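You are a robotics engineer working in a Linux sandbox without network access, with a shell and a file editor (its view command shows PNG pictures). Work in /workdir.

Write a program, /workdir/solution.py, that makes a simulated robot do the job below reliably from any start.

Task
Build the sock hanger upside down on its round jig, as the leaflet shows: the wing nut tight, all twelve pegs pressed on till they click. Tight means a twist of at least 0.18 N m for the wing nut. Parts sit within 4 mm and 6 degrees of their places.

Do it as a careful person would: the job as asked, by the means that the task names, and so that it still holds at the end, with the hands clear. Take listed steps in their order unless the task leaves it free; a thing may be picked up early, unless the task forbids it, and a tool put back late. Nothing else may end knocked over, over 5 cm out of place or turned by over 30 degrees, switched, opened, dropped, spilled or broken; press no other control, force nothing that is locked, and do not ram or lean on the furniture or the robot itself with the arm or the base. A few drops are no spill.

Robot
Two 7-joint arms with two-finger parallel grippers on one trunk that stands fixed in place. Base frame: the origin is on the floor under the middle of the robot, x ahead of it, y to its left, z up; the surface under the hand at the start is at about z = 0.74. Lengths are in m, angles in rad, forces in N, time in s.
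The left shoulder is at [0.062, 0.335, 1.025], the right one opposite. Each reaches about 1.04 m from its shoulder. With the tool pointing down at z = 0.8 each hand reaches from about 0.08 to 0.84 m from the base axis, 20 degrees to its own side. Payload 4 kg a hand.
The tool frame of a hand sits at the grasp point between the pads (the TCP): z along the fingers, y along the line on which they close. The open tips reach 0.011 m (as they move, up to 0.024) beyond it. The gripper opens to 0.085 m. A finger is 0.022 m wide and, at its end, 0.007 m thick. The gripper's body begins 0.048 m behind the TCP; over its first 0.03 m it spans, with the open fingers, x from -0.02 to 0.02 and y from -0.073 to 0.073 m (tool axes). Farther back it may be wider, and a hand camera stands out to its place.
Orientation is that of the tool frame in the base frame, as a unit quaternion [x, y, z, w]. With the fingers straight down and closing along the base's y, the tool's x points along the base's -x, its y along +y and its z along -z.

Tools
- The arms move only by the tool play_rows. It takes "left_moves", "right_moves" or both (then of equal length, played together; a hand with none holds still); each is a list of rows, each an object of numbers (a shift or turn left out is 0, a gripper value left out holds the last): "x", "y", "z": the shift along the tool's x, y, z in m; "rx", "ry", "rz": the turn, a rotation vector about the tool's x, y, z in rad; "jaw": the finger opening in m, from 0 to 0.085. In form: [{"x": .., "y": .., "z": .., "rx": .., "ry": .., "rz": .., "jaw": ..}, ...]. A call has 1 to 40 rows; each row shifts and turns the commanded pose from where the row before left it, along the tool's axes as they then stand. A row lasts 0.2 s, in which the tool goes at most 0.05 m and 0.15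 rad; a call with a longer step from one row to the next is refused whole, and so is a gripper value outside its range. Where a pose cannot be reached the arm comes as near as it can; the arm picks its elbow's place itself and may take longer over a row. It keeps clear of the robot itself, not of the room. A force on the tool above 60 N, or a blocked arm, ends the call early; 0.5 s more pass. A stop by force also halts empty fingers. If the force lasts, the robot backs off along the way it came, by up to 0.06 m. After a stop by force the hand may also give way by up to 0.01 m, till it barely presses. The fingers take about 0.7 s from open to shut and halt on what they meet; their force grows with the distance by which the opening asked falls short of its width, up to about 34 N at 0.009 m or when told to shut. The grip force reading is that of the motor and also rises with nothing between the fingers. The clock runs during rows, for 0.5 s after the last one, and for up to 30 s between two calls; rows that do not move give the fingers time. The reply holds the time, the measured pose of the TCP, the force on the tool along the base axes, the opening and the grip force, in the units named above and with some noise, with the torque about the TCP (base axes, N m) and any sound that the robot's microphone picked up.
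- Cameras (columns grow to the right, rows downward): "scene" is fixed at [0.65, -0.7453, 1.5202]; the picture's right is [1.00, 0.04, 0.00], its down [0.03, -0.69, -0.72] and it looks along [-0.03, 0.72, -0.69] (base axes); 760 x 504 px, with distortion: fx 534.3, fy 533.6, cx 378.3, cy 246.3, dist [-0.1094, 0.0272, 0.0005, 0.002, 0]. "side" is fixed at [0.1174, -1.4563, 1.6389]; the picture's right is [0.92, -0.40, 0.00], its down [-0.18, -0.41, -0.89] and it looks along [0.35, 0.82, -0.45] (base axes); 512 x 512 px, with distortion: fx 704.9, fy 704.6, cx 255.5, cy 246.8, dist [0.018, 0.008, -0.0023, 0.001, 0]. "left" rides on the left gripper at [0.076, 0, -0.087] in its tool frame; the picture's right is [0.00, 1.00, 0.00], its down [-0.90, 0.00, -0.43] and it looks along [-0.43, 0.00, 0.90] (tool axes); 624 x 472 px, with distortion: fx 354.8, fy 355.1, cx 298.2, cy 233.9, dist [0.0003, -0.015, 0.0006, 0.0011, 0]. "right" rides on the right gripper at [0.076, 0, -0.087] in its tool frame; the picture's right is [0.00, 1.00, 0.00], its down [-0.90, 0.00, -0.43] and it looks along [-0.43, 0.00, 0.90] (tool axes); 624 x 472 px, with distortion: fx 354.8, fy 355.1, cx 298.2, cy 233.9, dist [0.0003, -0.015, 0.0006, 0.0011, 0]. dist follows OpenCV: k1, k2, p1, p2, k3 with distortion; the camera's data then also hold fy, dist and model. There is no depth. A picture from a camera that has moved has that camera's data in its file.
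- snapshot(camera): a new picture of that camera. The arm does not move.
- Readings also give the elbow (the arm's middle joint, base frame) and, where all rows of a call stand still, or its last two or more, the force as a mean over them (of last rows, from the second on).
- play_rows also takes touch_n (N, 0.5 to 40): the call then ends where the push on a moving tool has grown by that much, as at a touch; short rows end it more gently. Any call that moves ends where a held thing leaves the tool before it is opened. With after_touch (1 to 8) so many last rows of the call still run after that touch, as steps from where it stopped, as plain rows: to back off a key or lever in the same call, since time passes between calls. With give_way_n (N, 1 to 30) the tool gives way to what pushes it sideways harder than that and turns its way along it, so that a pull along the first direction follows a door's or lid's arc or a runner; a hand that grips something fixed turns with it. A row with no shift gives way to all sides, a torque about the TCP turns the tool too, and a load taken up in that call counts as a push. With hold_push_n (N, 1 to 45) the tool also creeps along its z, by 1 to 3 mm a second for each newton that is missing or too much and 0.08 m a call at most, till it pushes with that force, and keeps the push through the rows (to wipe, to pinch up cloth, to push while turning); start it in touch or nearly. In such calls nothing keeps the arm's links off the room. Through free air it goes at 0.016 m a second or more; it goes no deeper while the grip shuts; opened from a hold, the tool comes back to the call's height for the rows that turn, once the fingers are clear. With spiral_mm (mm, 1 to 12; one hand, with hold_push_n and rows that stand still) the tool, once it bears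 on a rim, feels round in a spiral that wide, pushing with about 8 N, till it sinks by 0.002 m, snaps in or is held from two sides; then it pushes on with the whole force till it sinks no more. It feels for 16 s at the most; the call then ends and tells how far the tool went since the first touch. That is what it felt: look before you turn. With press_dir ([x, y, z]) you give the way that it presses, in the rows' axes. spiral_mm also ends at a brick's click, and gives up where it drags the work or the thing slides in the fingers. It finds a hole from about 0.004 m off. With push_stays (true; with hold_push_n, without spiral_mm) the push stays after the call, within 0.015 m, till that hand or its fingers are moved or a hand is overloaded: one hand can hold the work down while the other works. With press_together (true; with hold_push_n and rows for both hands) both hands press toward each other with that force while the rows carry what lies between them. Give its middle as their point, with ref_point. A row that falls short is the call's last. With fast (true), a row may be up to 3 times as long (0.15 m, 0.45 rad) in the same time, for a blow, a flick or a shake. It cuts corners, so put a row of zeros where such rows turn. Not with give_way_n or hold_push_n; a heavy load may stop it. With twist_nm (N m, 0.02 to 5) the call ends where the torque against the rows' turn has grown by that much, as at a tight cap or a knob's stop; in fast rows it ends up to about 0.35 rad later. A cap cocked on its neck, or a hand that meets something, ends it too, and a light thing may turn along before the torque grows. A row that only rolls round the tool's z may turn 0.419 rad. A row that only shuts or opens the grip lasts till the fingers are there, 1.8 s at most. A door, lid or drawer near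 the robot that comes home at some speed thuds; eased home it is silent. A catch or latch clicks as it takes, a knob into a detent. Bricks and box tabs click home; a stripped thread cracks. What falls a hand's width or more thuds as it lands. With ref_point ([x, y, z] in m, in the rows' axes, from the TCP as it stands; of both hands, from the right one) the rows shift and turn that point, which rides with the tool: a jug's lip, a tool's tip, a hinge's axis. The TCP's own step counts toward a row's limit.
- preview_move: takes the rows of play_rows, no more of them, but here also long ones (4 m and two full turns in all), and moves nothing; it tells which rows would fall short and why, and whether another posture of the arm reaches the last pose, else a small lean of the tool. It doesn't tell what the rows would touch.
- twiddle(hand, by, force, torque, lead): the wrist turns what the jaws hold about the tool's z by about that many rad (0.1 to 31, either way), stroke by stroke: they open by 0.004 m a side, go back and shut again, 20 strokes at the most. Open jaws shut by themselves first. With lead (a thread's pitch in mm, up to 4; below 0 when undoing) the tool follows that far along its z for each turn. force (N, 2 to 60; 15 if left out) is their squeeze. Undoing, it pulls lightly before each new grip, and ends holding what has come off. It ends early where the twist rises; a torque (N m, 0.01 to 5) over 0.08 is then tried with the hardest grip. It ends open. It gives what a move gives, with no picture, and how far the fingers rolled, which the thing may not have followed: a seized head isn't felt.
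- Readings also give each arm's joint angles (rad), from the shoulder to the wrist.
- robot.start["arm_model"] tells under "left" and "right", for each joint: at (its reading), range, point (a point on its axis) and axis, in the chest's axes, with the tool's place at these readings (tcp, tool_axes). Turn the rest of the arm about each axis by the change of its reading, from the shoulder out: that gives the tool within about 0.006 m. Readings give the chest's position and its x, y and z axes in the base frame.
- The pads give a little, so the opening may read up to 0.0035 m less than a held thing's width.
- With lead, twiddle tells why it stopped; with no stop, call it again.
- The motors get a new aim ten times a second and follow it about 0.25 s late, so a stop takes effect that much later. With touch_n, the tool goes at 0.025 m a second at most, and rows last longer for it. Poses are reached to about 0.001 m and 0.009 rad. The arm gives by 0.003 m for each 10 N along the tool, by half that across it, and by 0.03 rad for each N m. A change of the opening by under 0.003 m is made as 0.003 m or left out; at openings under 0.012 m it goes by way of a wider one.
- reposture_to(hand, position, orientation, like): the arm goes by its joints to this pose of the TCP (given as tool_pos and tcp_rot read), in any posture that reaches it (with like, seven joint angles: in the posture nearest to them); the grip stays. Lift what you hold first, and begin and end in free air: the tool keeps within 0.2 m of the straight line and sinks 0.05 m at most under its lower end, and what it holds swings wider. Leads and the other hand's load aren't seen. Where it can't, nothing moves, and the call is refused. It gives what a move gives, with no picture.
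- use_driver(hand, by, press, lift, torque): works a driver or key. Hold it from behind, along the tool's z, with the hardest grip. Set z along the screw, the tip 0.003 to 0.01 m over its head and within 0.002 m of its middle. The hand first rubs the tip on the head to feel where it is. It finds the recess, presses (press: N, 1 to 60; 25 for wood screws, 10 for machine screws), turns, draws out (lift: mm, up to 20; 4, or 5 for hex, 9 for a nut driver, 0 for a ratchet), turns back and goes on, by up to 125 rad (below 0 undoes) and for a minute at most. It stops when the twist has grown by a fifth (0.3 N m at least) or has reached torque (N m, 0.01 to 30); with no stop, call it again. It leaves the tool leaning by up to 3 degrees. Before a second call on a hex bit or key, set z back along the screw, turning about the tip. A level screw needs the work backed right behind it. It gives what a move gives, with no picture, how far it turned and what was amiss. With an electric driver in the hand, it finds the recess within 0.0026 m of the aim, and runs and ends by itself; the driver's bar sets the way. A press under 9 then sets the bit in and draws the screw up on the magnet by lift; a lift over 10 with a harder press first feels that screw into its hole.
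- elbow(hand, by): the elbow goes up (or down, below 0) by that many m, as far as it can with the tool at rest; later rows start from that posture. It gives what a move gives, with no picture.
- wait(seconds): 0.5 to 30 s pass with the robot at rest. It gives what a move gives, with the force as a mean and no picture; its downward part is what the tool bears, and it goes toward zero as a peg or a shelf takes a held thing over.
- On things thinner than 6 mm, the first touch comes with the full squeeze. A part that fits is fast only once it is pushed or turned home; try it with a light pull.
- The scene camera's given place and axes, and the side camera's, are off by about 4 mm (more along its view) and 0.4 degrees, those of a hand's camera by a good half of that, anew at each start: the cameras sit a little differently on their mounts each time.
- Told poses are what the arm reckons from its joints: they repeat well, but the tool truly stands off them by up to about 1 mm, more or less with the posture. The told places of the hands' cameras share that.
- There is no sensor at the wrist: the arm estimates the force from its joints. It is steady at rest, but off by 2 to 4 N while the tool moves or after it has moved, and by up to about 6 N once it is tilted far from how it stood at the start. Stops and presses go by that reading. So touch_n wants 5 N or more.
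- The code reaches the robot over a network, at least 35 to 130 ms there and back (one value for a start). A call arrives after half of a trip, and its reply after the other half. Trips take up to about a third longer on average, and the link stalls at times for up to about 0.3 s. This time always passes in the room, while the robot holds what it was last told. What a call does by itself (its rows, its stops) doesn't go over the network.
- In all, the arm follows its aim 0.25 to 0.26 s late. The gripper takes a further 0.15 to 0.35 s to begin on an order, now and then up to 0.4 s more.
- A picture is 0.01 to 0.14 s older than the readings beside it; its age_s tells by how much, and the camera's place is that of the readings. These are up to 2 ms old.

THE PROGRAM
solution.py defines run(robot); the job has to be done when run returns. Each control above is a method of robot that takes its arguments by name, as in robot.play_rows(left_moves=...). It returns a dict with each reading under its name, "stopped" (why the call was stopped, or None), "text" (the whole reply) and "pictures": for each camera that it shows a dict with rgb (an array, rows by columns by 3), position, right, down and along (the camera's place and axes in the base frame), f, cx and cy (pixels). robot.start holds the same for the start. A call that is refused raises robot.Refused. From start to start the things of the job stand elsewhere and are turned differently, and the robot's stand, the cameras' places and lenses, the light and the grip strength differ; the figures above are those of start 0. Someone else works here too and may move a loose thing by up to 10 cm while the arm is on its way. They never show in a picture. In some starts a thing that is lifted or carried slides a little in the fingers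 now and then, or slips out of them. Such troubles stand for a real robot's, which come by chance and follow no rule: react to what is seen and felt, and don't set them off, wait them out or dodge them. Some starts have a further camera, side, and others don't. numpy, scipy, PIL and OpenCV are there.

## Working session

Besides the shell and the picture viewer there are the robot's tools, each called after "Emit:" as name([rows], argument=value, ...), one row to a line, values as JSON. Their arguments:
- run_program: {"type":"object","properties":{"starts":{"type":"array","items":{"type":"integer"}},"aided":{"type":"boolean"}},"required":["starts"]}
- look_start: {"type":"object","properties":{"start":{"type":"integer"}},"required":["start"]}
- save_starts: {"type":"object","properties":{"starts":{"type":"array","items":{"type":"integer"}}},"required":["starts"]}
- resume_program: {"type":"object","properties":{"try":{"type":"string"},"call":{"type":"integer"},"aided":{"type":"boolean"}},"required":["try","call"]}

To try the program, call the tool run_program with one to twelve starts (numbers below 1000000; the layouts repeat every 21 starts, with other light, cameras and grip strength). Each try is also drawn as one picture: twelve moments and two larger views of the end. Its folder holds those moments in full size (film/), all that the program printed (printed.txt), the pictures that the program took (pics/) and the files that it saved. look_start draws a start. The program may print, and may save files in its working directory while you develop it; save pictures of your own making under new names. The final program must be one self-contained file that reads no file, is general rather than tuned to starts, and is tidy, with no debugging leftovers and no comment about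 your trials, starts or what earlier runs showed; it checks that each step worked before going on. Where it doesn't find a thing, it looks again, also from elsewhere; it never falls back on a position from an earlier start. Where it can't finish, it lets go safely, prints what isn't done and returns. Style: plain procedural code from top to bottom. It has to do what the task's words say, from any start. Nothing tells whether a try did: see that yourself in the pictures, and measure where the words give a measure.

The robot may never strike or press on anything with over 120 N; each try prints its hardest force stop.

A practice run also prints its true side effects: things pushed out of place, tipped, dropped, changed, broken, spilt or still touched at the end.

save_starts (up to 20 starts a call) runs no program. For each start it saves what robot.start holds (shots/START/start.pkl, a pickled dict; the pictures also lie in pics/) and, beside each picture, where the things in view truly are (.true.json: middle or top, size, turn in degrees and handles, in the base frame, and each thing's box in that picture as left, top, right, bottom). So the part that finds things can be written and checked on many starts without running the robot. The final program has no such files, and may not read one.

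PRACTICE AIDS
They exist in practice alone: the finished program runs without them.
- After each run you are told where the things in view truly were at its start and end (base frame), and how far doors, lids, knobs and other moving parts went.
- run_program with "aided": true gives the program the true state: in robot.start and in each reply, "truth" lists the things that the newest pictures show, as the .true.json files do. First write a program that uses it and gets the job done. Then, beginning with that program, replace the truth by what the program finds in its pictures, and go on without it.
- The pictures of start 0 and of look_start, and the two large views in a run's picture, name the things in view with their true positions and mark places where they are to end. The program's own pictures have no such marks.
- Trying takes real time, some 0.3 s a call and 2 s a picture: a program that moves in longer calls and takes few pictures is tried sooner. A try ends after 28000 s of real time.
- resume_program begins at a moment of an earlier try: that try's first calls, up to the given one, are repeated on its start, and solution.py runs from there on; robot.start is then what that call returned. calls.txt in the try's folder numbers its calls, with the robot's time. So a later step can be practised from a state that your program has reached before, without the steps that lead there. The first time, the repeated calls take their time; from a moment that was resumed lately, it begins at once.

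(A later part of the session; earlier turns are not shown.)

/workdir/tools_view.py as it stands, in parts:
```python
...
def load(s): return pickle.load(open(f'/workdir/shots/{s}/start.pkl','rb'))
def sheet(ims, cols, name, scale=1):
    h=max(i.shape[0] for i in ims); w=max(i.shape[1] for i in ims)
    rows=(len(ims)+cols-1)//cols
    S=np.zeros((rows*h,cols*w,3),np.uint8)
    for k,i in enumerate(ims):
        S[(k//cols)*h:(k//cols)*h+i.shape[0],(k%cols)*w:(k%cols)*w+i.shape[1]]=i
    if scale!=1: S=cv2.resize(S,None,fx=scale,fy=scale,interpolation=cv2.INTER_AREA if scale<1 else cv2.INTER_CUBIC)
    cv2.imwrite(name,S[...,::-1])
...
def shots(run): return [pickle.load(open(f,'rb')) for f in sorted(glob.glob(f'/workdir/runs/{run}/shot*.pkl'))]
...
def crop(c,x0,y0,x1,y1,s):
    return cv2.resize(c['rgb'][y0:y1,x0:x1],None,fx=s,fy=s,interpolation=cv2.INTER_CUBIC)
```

View /workdir/tmp/a.png

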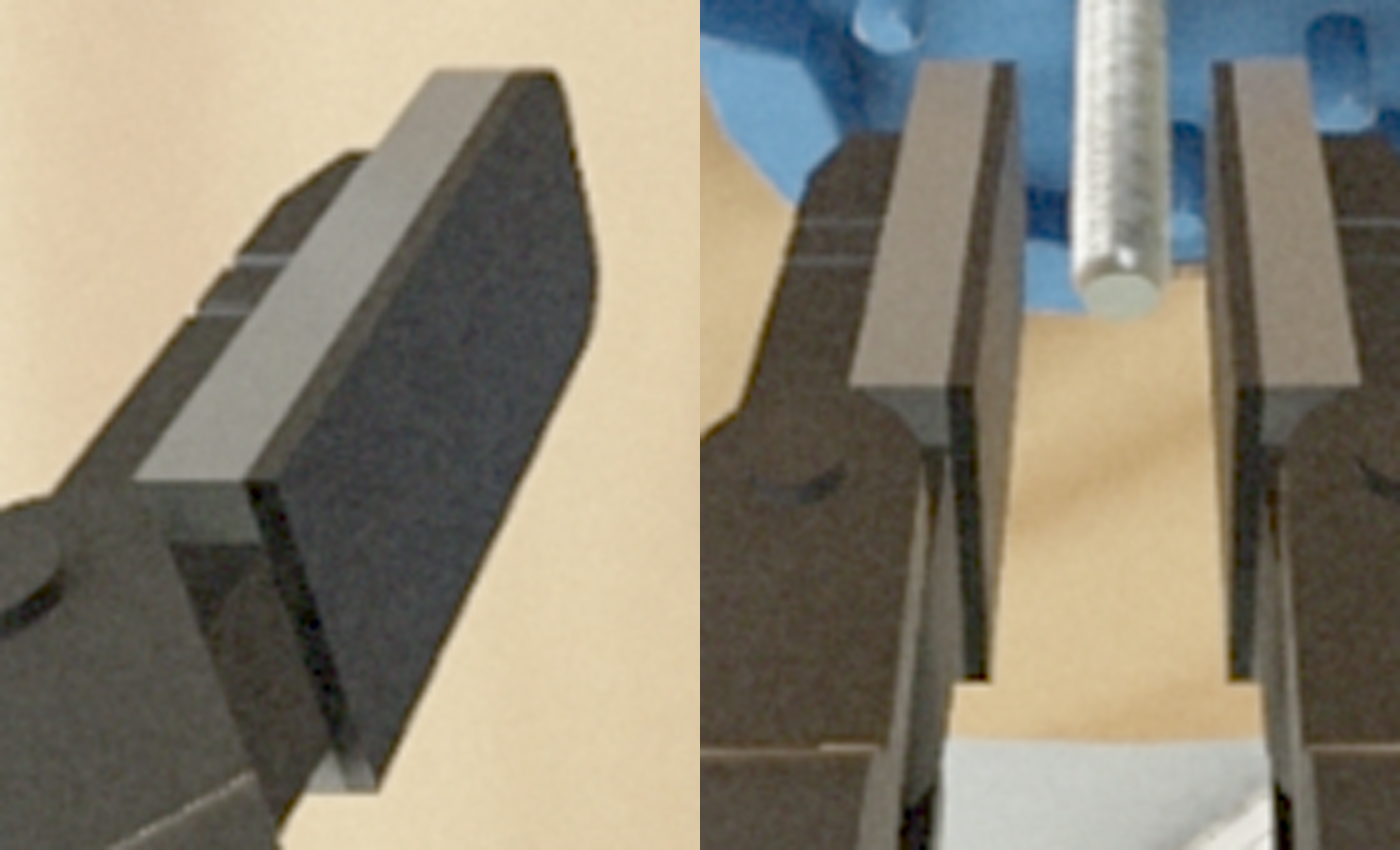

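```bash
cd /workdir; cat > eng.py <<'EOF'
import cv2
import numpy as np
from scipy.spatial.transform import Rotation as Rot

MM = 0.001

# ---------------------------------------------------------------- frames

def frame(pos=(0, 0, 0), rotvec=(0, 0, 0)):
    T = np.eye(4)
    T[:3, :3] = cv2.Rodrigues(np.array(rotvec, float))[0]
    T[:3, 3] = pos
    return T


def inv(T):
    out = np.eye(4)
    out[:3, :3] = T[:3, :3].T
    out[:3, 3] = -T[:3, :3].T @ T[:3, 3]
    return out


def apply(T, points):
    return np.asarray(points, float) @ T[:3, :3].T + T[:3, 3]


def unit(v):
    return v / np.maximum(np.linalg.norm(v, axis=-1, keepdims=True), 1e-12)


# ---------------------------------------------------------------- cameras

def project(view, points):
    q = apply(inv(view["cam"]), points)
    depth = np.maximum(q[..., 2], 1e-3)
    x, y = np.clip(q[..., 0] / depth, -1.6, 1.6), np.clip(q[..., 1] / depth, -1.6, 1.6)
    k1, k2, p1, p2, k3 = view["dist"]
    r2 = x * x + y * y
    gain = 1 + r2 * (k1 + r2 * (k2 + r2 * k3))
    K = view["K"]
    return np.stack([K[0, 0] * (x * gain + 2 * p1 * x * y + p2 * (r2 + 2 * x * x)) + K[0, 2],
                     K[1, 1] * (y * gain + p1 * (r2 + 2 * y * y) + 2 * p2 * x * y) + K[1, 2]], -1)


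def sample(image, pixels):
    flat = pixels.reshape(-1, pixels.shape[-2], 2).astype(np.float32)
    values = cv2.remap(image, flat[..., 0], flat[..., 1], cv2.INTER_LINEAR, borderMode=cv2.BORDER_REPLICATE)
    return values.reshape(pixels.shape[:-1] + image.shape[2:])


# ---------------------------------------------------------------- shapes

def prism(outline, z0, z1, top=None):
    top = outline if top is None else top
    return np.array([[(x, y, z0) for x, y in outline], [(x, y, z1) for x, y in top]], float)


def circle(radius, x=0.0, y=0.0, n=16):
    a = 2 * np.pi * np.arange(n) / n
    return np.stack([x + radius * np.cos(a), y + radius * np.sin(a)], 1)


def box(x0, x1, y0, y1, z0, z1):
    return prism([(x0, y0), (x1, y0), (x1, y1), (x0, y1)], z0, z1)


def shape(solids, lines=()):
    """A body made of convex solids (two rings of corners each) and marks (polylines) on it, all in mm."""
    corners, edges, sides, planes, starts = [], [], [], [], []
    for solid in solids:
        n, v, f = solid.shape[1], len(corners), len(planes)
        low, high = solid * MM
        middle = solid.mean((0, 1)) * MM
        normals = np.r_[np.cross(np.roll(low, -1, 0) - high, np.roll(high, -1, 0) - low),
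                        [np.cross(ring, np.roll(ring, -1, 0)).sum(0) for ring in (low, high)]]
        anchors = np.r_[low, low[:1], high[:1]]
        normals = unit(normals * np.sign(((anchors - middle) * normals).sum(1))[:, None])
        starts.append(f)
        planes += list(np.c_[normals, -(normals * anchors).sum(1)])
        corners += list(low) + list(high)
        for i in range(n):
            j = (i + 1) % n
            edges += [(v + i, v + j), (v + n + i, v + n + j), (v + j, v + n + j)]
            sides += [(f + i, f + n), (f + i, f + n + 1), (f + i, f + j)]
    marks = []
    for line in lines:
        marks += [(len(corners) + i, len(corners) + i + 1) for i in range(len(line) - 1)]
        corners += list(np.array(line, float) * MM)
    return {"corners": np.array(corners), "edges": np.array(edges, int).reshape(-1, 2),
            "sides": np.array(sides, int).reshape(-1, 2), "planes": np.array(planes).reshape(-1, 4),
            "starts": np.array(starts, int), "marks": np.array(marks, int).reshape(-1, 2)}


def first_hit(body, eye, points):
    """Where the rays from eye to the points first meet the body, as a share of their length."""
    if not len(body["planes"]):
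        return np.full(len(points), np.inf)
    normals = body["planes"][:, :3]
    height = normals @ eye + body["planes"][:, 3]
    rate = (points - eye) @ normals.T
    share = -height / np.where(np.abs(rate) < 1e-12, 1e-12, rate)
    enter = np.maximum.reduceat(np.where(rate < 0, share, 0), body["starts"], axis=1)
    leave = np.minimum.reduceat(np.where(rate >= 0, share, np.inf), body["starts"], axis=1)
    return np.where(enter < leave, enter, np.inf).min(1)


def visible_edges(view, body, pose, others=(), spacing=3.0, outline=True):
    """Points on the body's outline and marks that the camera sees, with the direction across each edge."""
    eye = apply(inv(pose), view["cam"][:3, 3])
    corners = body["corners"]
    facing = body["planes"][:, :3] @ eye + body["planes"][:, 3] > 0
    rim = (facing[body["sides"][:, 0]] != facing[body["sides"][:, 1]]) & outline
    pairs = np.r_[body["edges"][rim], body["marks"]]
    outward = np.r_[body["planes"][body["sides"][rim], :3].sum(1), np.zeros((len(body["marks"]), 3))]
    pixels = project(view, apply(pose, corners))
    ends = np.cumsum(np.minimum(np.linalg.norm(pixels[pairs[:, 0]] - pixels[pairs[:, 1]], axis=1), 600))
    at = np.arange(spacing / 2, ends[-1], spacing)
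    which = np.searchsorted(ends, at)
    share = 1 - (ends[which] - at) / np.diff(np.r_[0, ends])[which]
    a, b = corners[pairs[which, 0]], corners[pairs[which, 1]]
    points = a + (b - a) * share[:, None]
    reach = np.linalg.norm(points - eye, axis=1)
    across = unit(np.cross(b - a, points - eye))
    on_rim = which < rim.sum()
    across *= np.where((across * outward[which]).sum(1) < 0, -1, 1)[:, None]
    pixel = across * (reach / view["K"][0, 0])[:, None]
    keep = np.where(on_rim, np.isinf(np.minimum(first_hit(body, eye, points + 0.7 * pixel),
                                                first_hit(body, eye, points + 2.5 * pixel))),
                    first_hit(body, eye, points) > 1 - MM / reach)
    for other, other_pose, behind_too in others:
        T = inv(other_pose) @ pose
        for side in (-3, 3):
            hit = first_hit(other, apply(T, eye), apply(T, points + side * pixel))
            keep &= np.isinf(hit) if behind_too else hit > 1 - MM / reach
    where = project(view, apply(pose, points))
    normal = unit(project(view, apply(pose, points + pixel)) - where)
    tangent = unit(project(view, apply(pose, points + 1e-4 * unit(b - a))) - where)
    normal = unit(normal - tangent * (normal * tangent).sum(1, keepdims=True))
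    height, width = view["rgb"].shape[:2]
    keep &= (where > 4).all(1) & (where < [width - 5, height - 5]).all(1)
    return {"points": points[keep], "where": where[keep], "normal": normal[keep], "rim": on_rim[keep],
            "pairs": pairs[which][keep], "share": share[keep]}


def match_edges(view, edges, width, colour=None):
    """For each edge point, the offset in pixels to the edge in the picture and that edge's strength."""
    steps = np.arange(-width - 1, width + 1.01, 0.5)
    normal = edges["normal"]
    line = edges["where"][:, None] + steps[None, :, None] * normal[:, None]
    along = np.stack([-normal[:, 1], normal[:, 0]], 1)[:, None]
    profile = sum(sample(view["rgb"], line + k * along) for k in (-1, 0, 1)) / 3
    level = np.sqrt(profile.mean((1, 2)) / 120 + 0.05)[:, None]
    slope = np.linalg.norm(profile[:, 2:] - profile[:, :-2], axis=2) / level
    if colour is not None:
        tint = sample(colour, line)
        drop = np.pad(tint[:, :-2] - tint[:, 2:], ((0, 0), (2, 2)), "edge")
        drop = sum(drop[:, k:k + slope.shape[1]] for k in range(5)) / 2
        slope = np.where(edges["rim"][:, None], slope * np.clip(drop / 0.25, 0, 1), slope)
    middle = slope[:, 1:-1]
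    peak = (middle >= slope[:, :-2]) & (middle >= slope[:, 2:])
    merit = peak * middle / (middle + 25) * np.exp(-0.5 * (steps[2:-2] / width) ** 2)
    best = merit.argmax(1)
    rows = np.arange(len(best))
    left, top, right = slope[rows, best], slope[rows, best + 1], slope[rows, best + 2]
    offset = steps[2:-2][best] + 0.25 * np.clip((left - right) / np.minimum(left - 2 * top + right, -1e-6), -1, 1)
    return offset, np.where(merit[rows, best] > 0, np.clip((top - 4) / 12, 0, 1), 0)
EOF
cat > dev.py <<'EOF'
from eng import *
from tools_view import shots, sheet, load
from scipy.optimize import least_squares
def camframe(c):
    T=np.eye(4); R=np.array([c['right'],c['down'],c['along']]).T
    u,_,vt=np.linalg.svd(R); T[:3,:3]=u@vt; T[:3,3]=c['position']; return T
def toolframe(r,h):
    T=np.eye(4); T[:3,:3]=Rot.from_quat(r[h+'_tcp_rot']).as_matrix(); T[:3,3]=r[h+'_tool_pos']; return T
def mkview(c):
    return dict(cam=camframe(c),told=camframe(c),K=np.array([[c['f'],0,c['cx']],[0,c['fy'],c['cy']],[0,0,1]]),dist=np.array(c['dist'],float),rgb=cv2.GaussianBlur(c['rgb'].astype(np.float32),(0,0),0.6),raw=c['rgb'])
def draw(view,pts_list,s=3,pad=15,box=None):
    P=np.concatenate(pts_list)
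    x0,y0=np.maximum(P.min(0)-pad,0).astype(int); x1,y1=np.minimum(P.max(0)+pad,view['raw'].shape[1::-1]).astype(int)
    if box: x0,y0,x1,y1=box
    im=cv2.resize(view['raw'][y0:y1,x0:x1],None,fx=s,fy=s,interpolation=cv2.INTER_CUBIC)
    for pts,col in zip(pts_list,[(0,255,0),(255,0,255),(0,255,255),(255,255,0)]*20):
        for p in pts:
            q=(p-[x0,y0]+0.5)*s-0.5
            cv2.circle(im,tuple(np.round(q*16).astype(int)),14,col,-1,cv2.LINE_AA,4)
    return im
EOF
python3 -c "
from dev import *
np.set_printoptions(precision=5,suppress=True)
C=shots('003_start0')
Ms=[inv(toolframe(c['read'],c['cam']))@camframe(c) for c in C]
for s in range(20):
    d=load(s)
    for h in('left','right'): Ms.append(inv(toolframe(d,h))@camframe(d['pictures'][h]))
Ms=np.array(Ms); print(Ms.mean(0)); print(Ms.std(0)); print(Ms[:24].mean(0))
print([ (load(s)['pictures']['left']['cx'],load(s)['pictures']['right']['cy'],tuple(load(s)['pictures']['left']['dist'])) for s in range(3)])
"
```

```text
[[ 0.00003 -0.90264 -0.4304   0.07559]
 [ 1.      -0.00002  0.00011 -0.00018]
 [-0.00011 -0.4304   0.90264 -0.08733]
 [ 0.       0.       0.       1.     ]]
[[0.00104 0.00051 0.00107 0.00057]
 [0.      0.00096 0.00106 0.00056]
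 [0.00098 0.00107 0.00051 0.00026]
 [0.      0.      0.      0.     ]]
[[ 0.00045 -0.90252 -0.43064  0.0755 ]
 [ 1.       0.00032  0.00037  0.00001]
 [-0.0002  -0.43064  0.90252 -0.08722]
 [ 0.       0.       0.       1.     ]]
[(298.2, 233.9, (np.float64(0.0003), np.float64(-0.015), np.float64(0.0006), np.float64(0.0011), np.float64(0.0))), (298.2, 233.9, (np.float64(0.0003), np.float64(-0.015), np.float64(0.0006), np.float64(0.0011), np.float64(0.0))), (298.2, 233.9, (np.float64(0.0003), np.float64(-0.015), np.float64(0.0006), np.float64(0.0011), np.float64(0.0)))]
```

```bash
cd /workdir; cat >> dev.py <<'EOF'
a=np.radians(25.5)
MOUNT=np.array([[0,-np.cos(a),-np.sin(a),0.0755],[1,0,0,0],[0,-np.sin(a),np.cos(a),-0.0872],[0,0,0,1]])
def turn(pts,deg):
    a=np.radians(deg); return np.array(pts,float)@np.array([[np.cos(a),np.sin(a)],[-np.sin(a),np.cos(a)]])
def ring(o,z): return [(x,y,z) for x,y in list(o)+[o[0]]]
def pts_on(body,e):
    c=body['corners']; a,b=c[e['pairs'][:,0]],c[e['pairs'][:,1]]; return a+(b-a)*e['share'][:,None]
def ba(p0,sig,items,widths,verbose=True):
    """p0: dict name->array; sig: prior sigma; items(p)-> list of (view,cam,body,pose,others,colour,outline)"""
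    names=list(p0); sizes=[np.size(p0[n]) for n in names]; idx=np.cumsum([0]+sizes)
    x0=np.concatenate([np.ravel(p0[n]).astype(float) for n in names]); s=np.concatenate([np.broadcast_to(sig[n],np.shape(p0[n])).ravel() for n in names])
    unp=lambda x:{n:(x[idx[i]:idx[i+1]].reshape(np.shape(p0[n])) if np.ndim(p0[n]) else x[idx[i]]) for i,n in enumerate(names)}
    x=x0.copy()
    for w in widths:
        obs=[]
        for v,cam,body,pose,others,col,outl in items(unp(x)):
            v['cam']=cam; e=visible_edges(v,body,pose,others,outline=outl); off,wt=match_edges(v,e,w,col)
            obs.append((e,e['where']+off[:,None]*e['normal'],wt))
        def res(x):
            out=[]
            for (v,cam,body,pose,*_),(e,t,wt) in zip(items(unp(x)),obs):
                v['cam']=cam; out.append(((project(v,apply(pose,pts_on(body,e)))-t)*e['normal']).sum(1))
            return np.concatenate(out)
        W=np.concatenate([o[2] for o in obs]); r=res(x)
        J=np.stack([(res(x+np.eye(len(x))[i]*s[i]*0.01)-r)/0.01 for i in range(len(x))],1)
        d=np.zeros(len(x))
        for it in range(8):
            rr=r+J@d; ww=W/(1+(rr/max(0.3,w/6))**2)/0.7**2
            H=J.T@(J*ww[:,None])+np.eye(len(x))
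            d=-np.linalg.solve(H,J.T@(ww*r)+(x-x0)/s)
        x=x+d*s
        if verbose: print('w',w,'n',len(r),'med',np.round(np.median(np.abs(rr[W>0.3])),3),'inl',np.round(np.mean((np.abs(rr)<0.8)&(W>0.3)),3))
    return unp(x),unp(np.sqrt(np.diag(np.linalg.inv(H)))*s),obs
def d6(v): return frame(np.array(v[:3])*MM,np.radians(v[3:]))
EOF
cat > fit_hub.py <<'EOF'
from dev import *
import pickle
np.set_printoptions(precision=2,suppress=True,linewidth=150)
C=shots('003_start0'); V=[mkview(c) for c in C]
def hub(p):
    o=[(p['b_in'],-p['b_inw']),(p['b_out'],-p['b_outw']),(p['b_tip'],0),(p['b_out'],p['b_outw']),(p['b_in'],p['b_inw'])]
    sol=[prism(turn(o,30+60*k),0,p['b_h']) for k in range(6)]
    pins=[turn([(p['pin_r'],0)],60*k)[0] for k in range(6)]
    sol+=[prism(circle(3,*c,n=8),0,p['pin_h']-1) for c in pins]
    sol+=[prism(circle(p['bolt_r']),0,p['bolt_h']-1)]
    lines=[ring(turn(o,30+60*k),p['b_h']) for k in range(6)]+[ring(circle(p['hole'],n=48),0),ring(circle(p['rim'],n=48),0)]
    lines+=[ring(circle(p['pin_t'],*c,n=12),p['pin_h']) for c in pins]+[ring(circle(p['bolt_t'],n=12),p['bolt_h'])]
    return shape(sol,lines)
def boltb(p): return shape([prism(circle(p['bolt_r'],n=24),1,p['bolt_h']-2)])
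def pads(p,w=42.5):
    L=[];t=p['tip'];b=t-p['plen'];x=p['px']
    for s in(-1,1):
        i,m,o=s*(w+p['pi']),s*(w+p['pm']),s*(w+p['po'])
        L+=[[(x,o,t-3),(x,o,b+1)],[(x,m,t-3),(x,m,b+1)],[(x,o-s*0.7,b),(x,m+s*0.7,b)],[(-x,i,t-4),(-x,i,b+1)],[(x-3,i,t),(-x+3,i,t)],[(-x,i+s*0.4,b),(-x,i+s*2.5,b)],[(x-p['tx'],o-s*1,t-p['tz']),(x-p['tx'],i+s*1,t-p['tz'])]]
    return shape([],L)
def fingers(w):
    t=11+13*np.sqrt(max(0,1-(w/42.5)**2))
    return shape([box(-12,12,s*w,s*(w+8),t-38,t+1) for s in(-1,1)]+[box(-14,14,s*(w+3),s*(w+18),-60,t-10) for s in(-1,1)]+[box(-20,20,s*(w+5),s*73,-80,t-38) for s in(-1,1)])
p0=dict(b_in=30,b_inw=7.5,b_out=39,b_outw=12.5,b_tip=41,b_h=11,pin_r=22,pin_h=11,pin_t=2.2,bolt_r=4,bolt_h=38,bolt_t=3.2,hole=43,rim=140,
  tip=11,plen=37.5,px=11,pi=0,pm=2,po=7,tx=0.5,tz=0.5,H=np.array([685,0,814,0,0,0.]),ML=np.zeros(6),MR=np.array([0,2.5,0,0,0,0.]),E=np.zeros((len(V),6)))
sig={k:1.5 for k in p0}; sig.update(tx=0.05,H=np.array([5,5,5,0.2,0.2,3]),ML=np.array([2,2,2,.4,.4,.4]),MR=np.array([2,2,2,.4,.4,.4]),E=np.array([.4,.4,.4,.08,.08,.08]),rim=10,bolt_h=3,px=0.1,pi=0.2)
import functools
cache={}
def items(p):
    key=tuple(v for v in p.values() if np.ndim(v)==0)
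    if key not in cache: cache.clear(); cache[key]=hub(p),boltb(p),pads(p)
    hb,bb,pd=cache[key]; out=[]
    H=frame(p['H'][:3]*MM,np.radians(p['H'][3:]))@frame(rotvec=[0,0,np.pi/6])
    for k,(c,v) in enumerate(zip(C,V)):
        tool=v['told']@inv(MOUNT)@d6(p['E'][k]); cam=tool@d6(p['ML' if c['cam']=='left' else 'MR'])@MOUNT
        if 'fing' not in v: v['fing']=fingers(c['read'][c['cam']+'_opening']*500)
        o=[(v['fing'],tool,False)]
        out.append((v,cam,hb,H,o,None,False)); out.append((v,cam,bb,H,o,None,True))
        if c['read'][c['cam']+'_opening']>0.084 and k%12 in(5,6,8): out.append((v,cam,pd,tool,[],None,False))
    return out
if __name__=='__main__':
    p,sd,obs=ba(p0,sig,items,[10,8,6,4,3,2,2,2])
    for k in p: print(k,np.round(p[k],2),'+-',np.round(sd[k],2) if k!='E' else '')
    pickle.dump(p,open('tmp/hubp.pkl','wb'))
    it=items(p); ims=[]
    for k in (6,10):
        L=[]
        for v,cam,b,pose,o,col,ol in it:
            if v is V[k]: v['cam']=cam; L.append(visible_edges(v,b,pose,o,outline=ol)['where'])
        ims.append(draw(V[k],L,3,box=(60,130,400,450)))
    sheet(ims,2,'tmp/a.png',0.9)
EOF
time python3 fit_hub.py
```

```text
Traceback (most recent call last):
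  File "/workdir/fit_hub.py", line 42, in <module>
    p,sd,obs=ba(p0,sig,items,[10,8,6,4,3,2,2,2])
             ~~^^^^^^^^^^^^^^^^^^^^^^^^^^^^^^^^^
  File "/workdir/dev.py", line 37, in ba
    v['cam']=cam; e=visible_edges(v,body,pose,others,outline=outl); off,wt=match_edges(v,e,w,col)
                                                                           ~~~~~~~~~~~^^^^^^^^^^^
  File "/workdir/eng.py", line 151, in match_edges
    profile = sum(sample(view["rgb"], line + k * along) for k in (-1, 0, 1)) / 3
              ~~~^^^^^^^^^^^^^^^^^^^^^^^^^^^^^^^^^^^^^^^^^^^^^^^^^^^^^^^^^^^
  File "/workdir/eng.py", line 151, in <genexpr>
    profile = sum(sample(view["rgb"], line + k * along) for k in (-1, 0, 1)) / 3
                  ~~~~~~^^^^^^^^^^^^^^^^^^^^^^^^^^^^^^^
  File "/workdir/eng.py", line 47, in sample
    values = cv2.remap(image, flat[..., 0], flat[..., 1], cv2.INTER_LINEAR, borderMode=cv2.BORDER_REPLICATE)
cv2.error: OpenCV(4.12.0) /io/opencv/modules/imgproc/src/imgwarp.cpp:1703: error: (-215:Assertion failed) !_map1.empty() in function 'remap'


real	0m0.542s
user	0m0.583s
sys	0m0.150s
```

View /workdir/tmp/a.png

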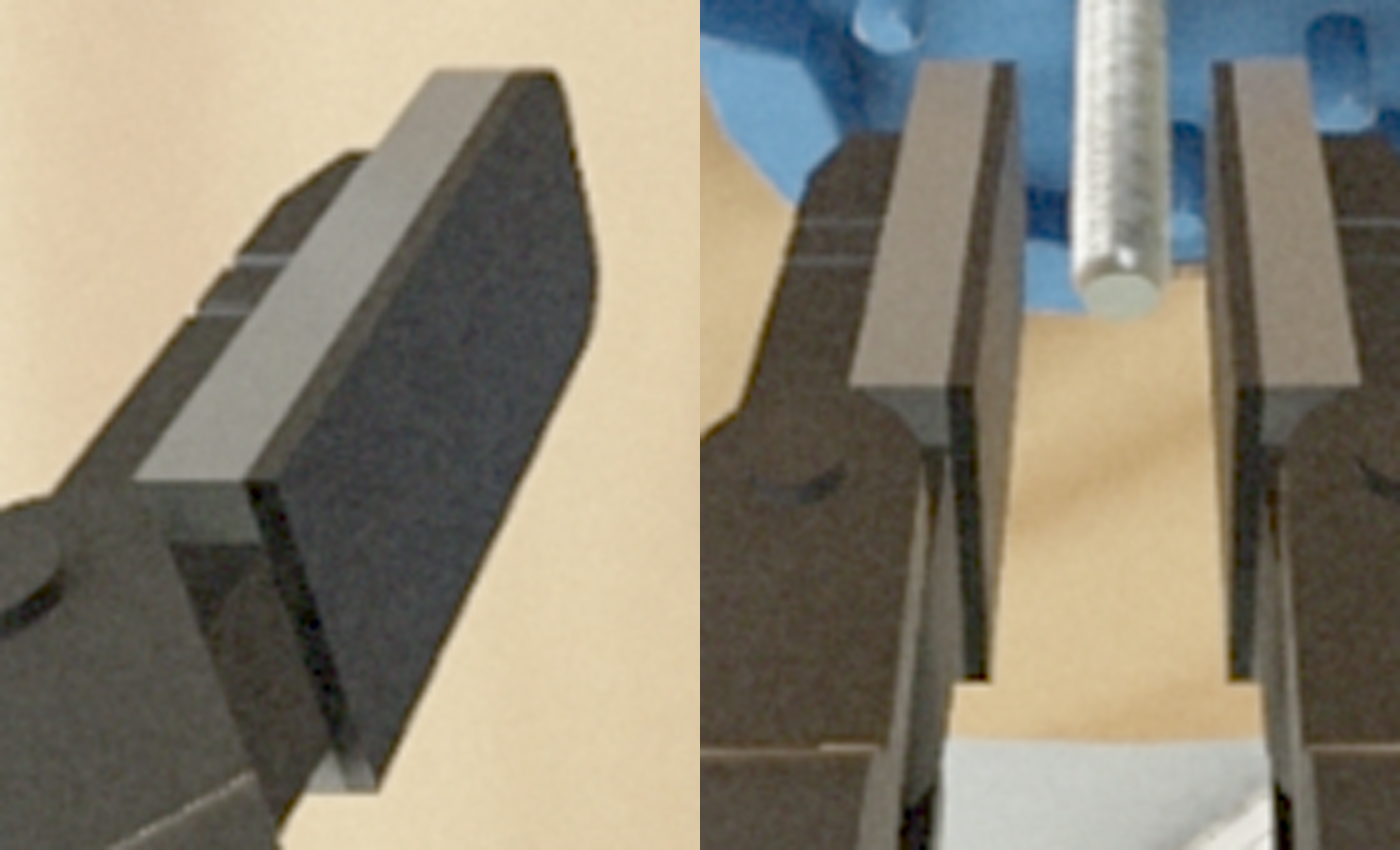

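```bash
cd /workdir; python3 - <<'EOF'
s=open('eng.py').read()
s=s.replace('''    flat = pixels.reshape(-1, pixels.shape[-2], 2).astype(np.float32)
''','''    if not pixels.size:
        return np.zeros(pixels.shape[:-1] + image.shape[2:], np.float32)
    flat = pixels.reshape(-1, pixels.shape[-2], 2).astype(np.float32)
''')
open('eng.py','w').write(s)
EOF
export OMP_NUM_THREADS=1; time python3 fit_hub.py
```

```text
w 10 n 17351 med 0.66 inl 0.376
w 8 n 17407 med 0.426 inl 0.472
w 6 n 17641 med 0.324 inl 0.533
w 4 n 17724 med 0.281 inl 0.551
w 3 n 17675 med 0.258 inl 0.557
w 2 n 17650 med 0.242 inl 0.56
w 2 n 17612 med 0.241 inl 0.559
w 2 n 17608 med 0.24 inl 0.559
b_in 28.4 +- 0.07
b_inw 6.81 +- 0.04
b_out 37.39 +- 0.1
b_outw 12.44 +- 0.04
b_tip 39.46 +- 0.1
b_h 7.44 +- 0.03
pin_r 21.09 +- 0.06
pin_h 10.91 +- 0.04
pin_t 2.13 +- 0.02
bolt_r 4.01 +- 0.02
bolt_h 34.93 +- 0.09
bolt_t 3.08 +- 0.03
hole 42.92 +- 0.11
rim 132.29 +- 0.39
tip 11.08 +- 0.36
plen 37.45 +- 0.13
px 10.96 +- 0.04
pi 0.15 +- 0.13
pm 1.65 +- 0.14
po 6.76 +- 0.16
tx 0.5 +- 0.05
tz 2.83 +- 0.14
H [685.37  -0.46 822.2   -0.06  -0.07  -0.  ] +- [0.11 0.08 0.32 0.03 0.03 0.04]
ML [-1.19 -1.3  -1.25 -0.07 -0.21 -0.12] +- [0.23 0.02 0.38 0.03 0.04 0.04]
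MR [-2.37  2.03  0.29 -0.12 -0.25  0.05] +- [0.23 0.02 0.37 0.03 0.04 0.04]
E [[-0.18 -0.23  0.3   0.02  0.    0.  ]
 [-0.05 -0.18  0.23  0.03 -0.02 -0.  ]
 [-0.05 -0.07  0.47 -0.    0.1  -0.01]
 [ 0.17 -0.08 -0.29  0.01 -0.01  0.01]
 [-0.16 -0.3   0.19  0.01  0.03  0.04]
 [-0.13  0.18  0.17  0.   -0.05 -0.01]
 [-0.42  0.07  0.1   0.01 -0.06 -0.02]
 [-0.17  0.19  0.26 -0.01 -0.01 -0.02]
 [-0.23  0.36  0.2  -0.04 -0.02 -0.01]
 [ 0.06  0.11  0.19 -0.02 -0.02  0.03]
 [ 0.14 -0.16 -0.17  0.01 -0.01  0.01]
 [ 0.02 -0.39 -0.14  0.01 -0.02 -0.04]
 [ 0.13  0.2   0.38 -0.01  0.    0.01]
 [ 0.28  0.07  0.07 -0.02 -0.02  0.01]
 [-1.9   0.31 -1.2  -0.   -0.1  -0.01]
 [ 0.5   0.59 -0.32 -0.05  0.02  0.02]
 [ 0.23  0.18 -0.08 -0.01  0.01 -0.04]
 [ 0.47  0.   -0.    0.   -0.03 -0.01]
 [-0.41  0.08  0.09  0.   -0.06 -0.03]
 [-0.12  0.04 -0.09 -0.   -0.01  0.  ]
 [ 0.4  -0.21 -0.22  0.01  0.02  0.  ]
 [ 0.31 -0.09  0.03  0.03 -0.01 -0.03]
 [ 0.65 -0.12  0.03  0.01  0.02  0.01]
 [ 0.55  0.05 -0.25 -0.01  0.01  0.06]] +- 
real	0m10.080s
user	0m9.863s
sys	0m0.220s
```

View /workdir/tmp/a.png

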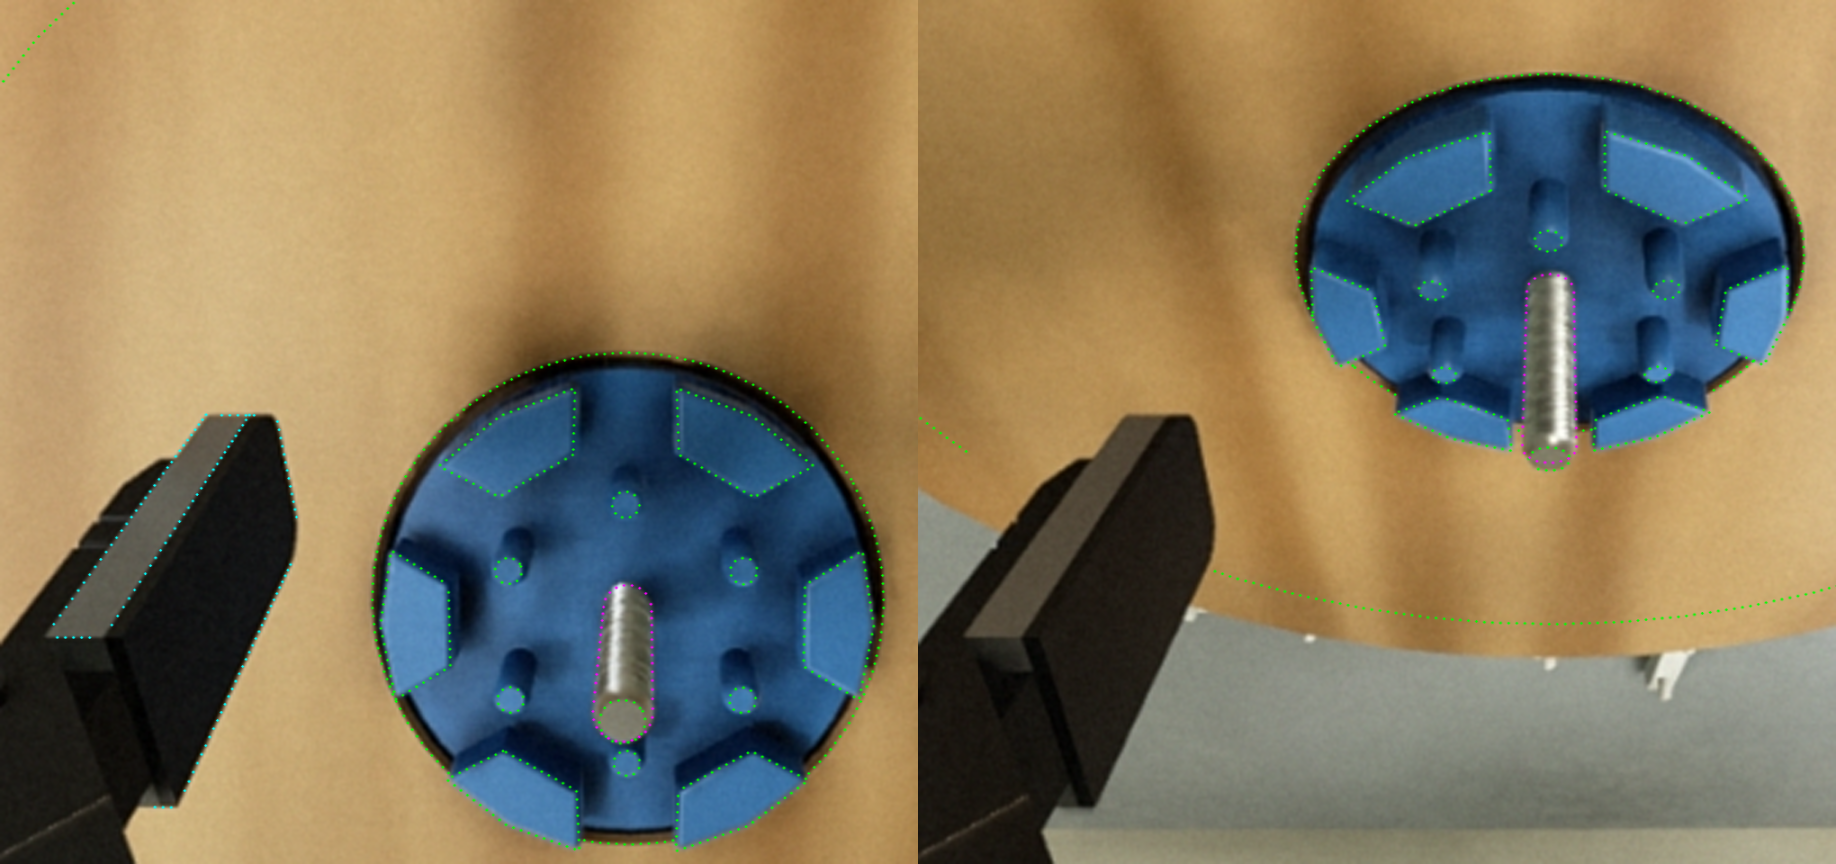

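```bash
cd /workdir; sed -i 's/b_in=30,b_inw=7.5,b_out=39,b_outw=12.5,b_tip=41,b_h=11,pin_r=22/b_in=28.5,b_inw=6.8,b_out=37.5,b_outw=12.5,b_tip=39.6,b_h=7.5,pin_r=21/; s/bolt_h=38/bolt_h=35/; s/rim=140/rim=150/; s/685,0,814/685,0,822/; s/tz=0.5/tz=2.8/; s/pm=2,po=7/pm=1.5,po=6.6/; s/\[10,8,6,4,3,2,2,2\]/[14,12,10,8,6,4,3,2,2,2]/' fit_hub.py; export OMP_NUM_THREADS=1; time python3 fit_hub.py
```

```text
w 14 n 16321 med 0.391 inl 0.645
w 12 n 15029 med 0.329 inl 0.776
w 10 n 15297 med 0.307 inl 0.801
w 8 n 15545 med 0.288 inl 0.815
w 6 n 15617 med 0.27 inl 0.831
w 4 n 15628 med 0.255 inl 0.846
w 3 n 15606 med 0.243 inl 0.853
w 2 n 15615 med 0.23 inl 0.855
w 2 n 15606 med 0.228 inl 0.855
w 2 n 15604 med 0.228 inl 0.856
b_in 28.34 +- 0.07
b_inw 6.79 +- 0.04
b_out 37.31 +- 0.09
b_outw 12.42 +- 0.04
b_tip 39.38 +- 0.1
b_h 7.46 +- 0.03
pin_r 21.05 +- 0.06
pin_h 10.94 +- 0.04
pin_t 2.13 +- 0.02
bolt_r 4.01 +- 0.02
bolt_h 34.93 +- 0.09
bolt_t 3.06 +- 0.03
hole 42.84 +- 0.1
rim 153.96 +- 0.37
tip 10.69 +- 0.35
plen 37.39 +- 0.13
px 10.95 +- 0.04
pi 0.06 +- 0.13
pm 1.56 +- 0.14
po 6.66 +- 0.15
tx 0.5 +- 0.05
tz 2.85 +- 0.14
H [685.31  -0.46 822.7   -0.1   -0.07  -0.04] +- [0.11 0.08 0.31 0.02 0.02 0.04]
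ML [-1.34 -1.27 -1.44 -0.05 -0.17 -0.07] +- [0.23 0.02 0.37 0.02 0.03 0.04]
MR [-2.52  2.03  0.09 -0.11 -0.25  0.06] +- [0.22 0.02 0.37 0.02 0.03 0.03]
E [[-0.22 -0.2   0.17  0.04  0.04 -0.  ]
 [-0.2  -0.17  0.11  0.04 -0.01 -0.  ]
 [-0.27 -0.04  0.34  0.01  0.02 -0.03]
 [-0.02 -0.06 -0.18  0.02  0.02  0.02]
 [-0.19 -0.31  0.07  0.03 -0.02  0.03]
 [-0.23  0.1   0.21 -0.04 -0.05  0.  ]
 [-0.32  0.01  0.03 -0.   -0.06 -0.02]
 [-0.11  0.12  0.14 -0.05 -0.09 -0.03]
 [-0.19  0.39  0.12 -0.02 -0.01 -0.  ]
 [ 0.08  0.15  0.09 -0.02 -0.02  0.04]
 [-0.08 -0.06 -0.23  0.06  0.06  0.  ]
 [-0.17 -0.32 -0.25  0.05  0.06 -0.05]
 [ 0.06  0.21  0.24 -0.02  0.03 -0.  ]
 [ 0.11  0.02 -0.03 -0.07 -0.02  0.02]
 [-0.11  0.27  0.16 -0.02 -0.05  0.  ]
 [ 0.29  0.58 -0.14 -0.05  0.01  0.01]
 [ 0.14  0.21 -0.23 -0.03 -0.01 -0.03]
 [ 0.33  0.08  0.1   0.01 -0.06 -0.01]
 [-0.35  0.2   0.03  0.04 -0.08 -0.02]
 [-0.14  0.11 -0.13  0.   -0.05 -0.01]
 [ 0.4  -0.14 -0.32  0.05  0.02  0.02]
 [ 0.27 -0.1   0.02  0.05 -0.06 -0.02]
 [ 0.42 -0.14 -0.11  0.02  0.11  0.01]
 [ 0.33 -0.   -0.27 -0.03  0.04  0.06]] +- 
real	0m11.309s
user	0m11.180s
sys	0m0.132s
```

```bash
cd /workdir; cat >> dev.py <<'EOF'
CAL={'left':[-1.25,-1.27,-1.3,-0.05,-0.17,-0.07],'right':[-2.45,2.03,0.2,-0.11,-0.25,0.06]}
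def calview(c,h):
    v=mkview(c); v['tool']=v['told']@inv(MOUNT); v['cam']=v['tool']@d6(CAL[h])@MOUNT; v['cam0']=v['cam'].copy(); return v
def rect(v,o,du,dv,nu,nv,res=0.1,grid=5,gamma=1):
    U,W=np.meshgrid(np.arange(nu[0],nu[1],res),np.arange(nv[0],nv[1],res))
    P=np.array(o)+(U[...,None]*np.array(du)+W[...,None]*np.array(dv))*MM
    uv=project(v,P).astype(np.float32)
    im=cv2.remap(v['raw'],uv[...,0],uv[...,1],cv2.INTER_CUBIC)
    im=(255*(im/255.)**gamma).astype(np.uint8)
    if grid:
        for a in np.arange(np.ceil(nu[0]/grid)*grid,nu[1],grid):
            for b in np.arange(np.ceil(nv[0]/grid)*grid,nv[1],grid):
                cv2.drawMarker(im,(int((a-nu[0])/res),int((b-nv[0])/res)),(255,255,255) if a and b else (0,255,0),cv2.MARKER_CROSS,7,1)
    return im
EOF
python3 -c "
from dev import *
C=shots('002_start0')
V=[calview(c,'right' if i<12 else 'left') for i,c in enumerate(C)]
ims=[rect(V[11],[0.549,-0.266,0.75],[0,1,0],[0,0,-1],(-18,18),(-75,8),gamma=0.8),rect(V[11],[0.549,-0.314,0.75],[0,1,0],[0,0,-1],(-18,18),(-75,8),gamma=0.8),rect(V[9],[0.659,-0.266,0.75],[0,1,0],[0,0,-1],(-18,18),(-75,8)),rect(V[9],[0.604,-0.266,0.75],[0,1,0],[0,0,-1],(-18,18),(-75,8))]
sheet(ims,4,'tmp/a.png')
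"
```

```text
(no output)
```

View /workdir/tmp/a.png

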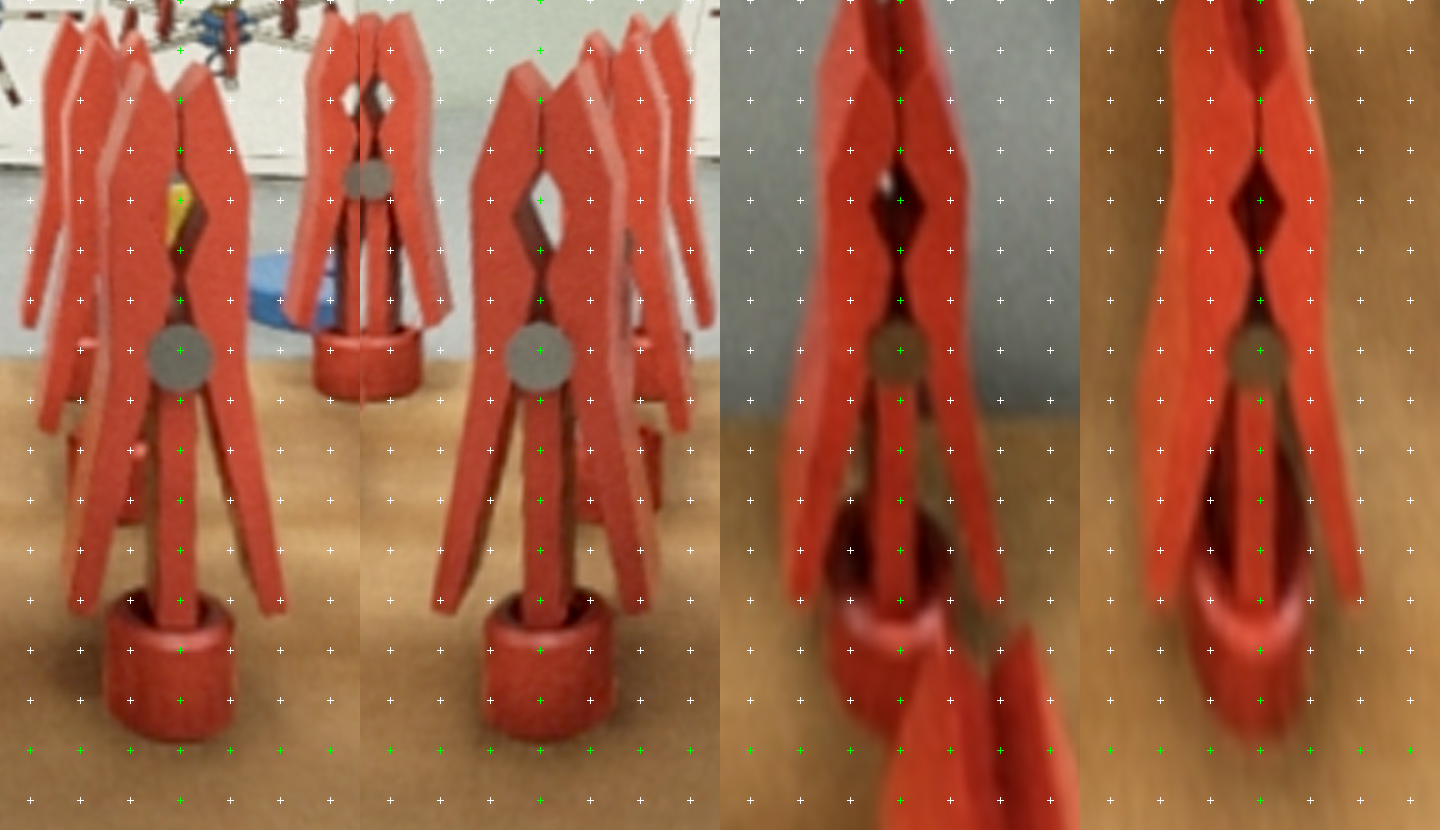

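```bash
cd /workdir; python3 -c "
from dev import *
C=shots('002_start0')
V=[calview(c,'right' if i<12 else 'left') for i,c in enumerate(C)]
a=np.radians(88); u=np.array([np.cos(a),np.sin(a),0]); n=np.array([np.sin(a),-np.cos(a),0])
a2=np.radians(83); u2=np.array([np.cos(a2),np.sin(a2),0]); n2=np.array([np.sin(a2),-np.cos(a2),0])
ims=[rect(V[15],[0.512,0.276,0.74],u,[0,0,-1],(-75,75),(-25,6),gamma=1),rect(V[13],[0.628,0.293,0.752],u2,n2,(-75,75),(-15,16)),rect(V[14],[0.628,0.293,0.752],u2,n2,(-75,75),(-15,16))]
sheet(ims,1,'tmp/a.png')
print(np.mean([0]))
from tools_view import crop,tri
sheet([crop(C[8],215,295,305,385,5),crop(C[7],195,275,285,365,5),crop(C[2],100,55,190,145,5)],3,'tmp/b.png')
"
```

```text
0.0
```

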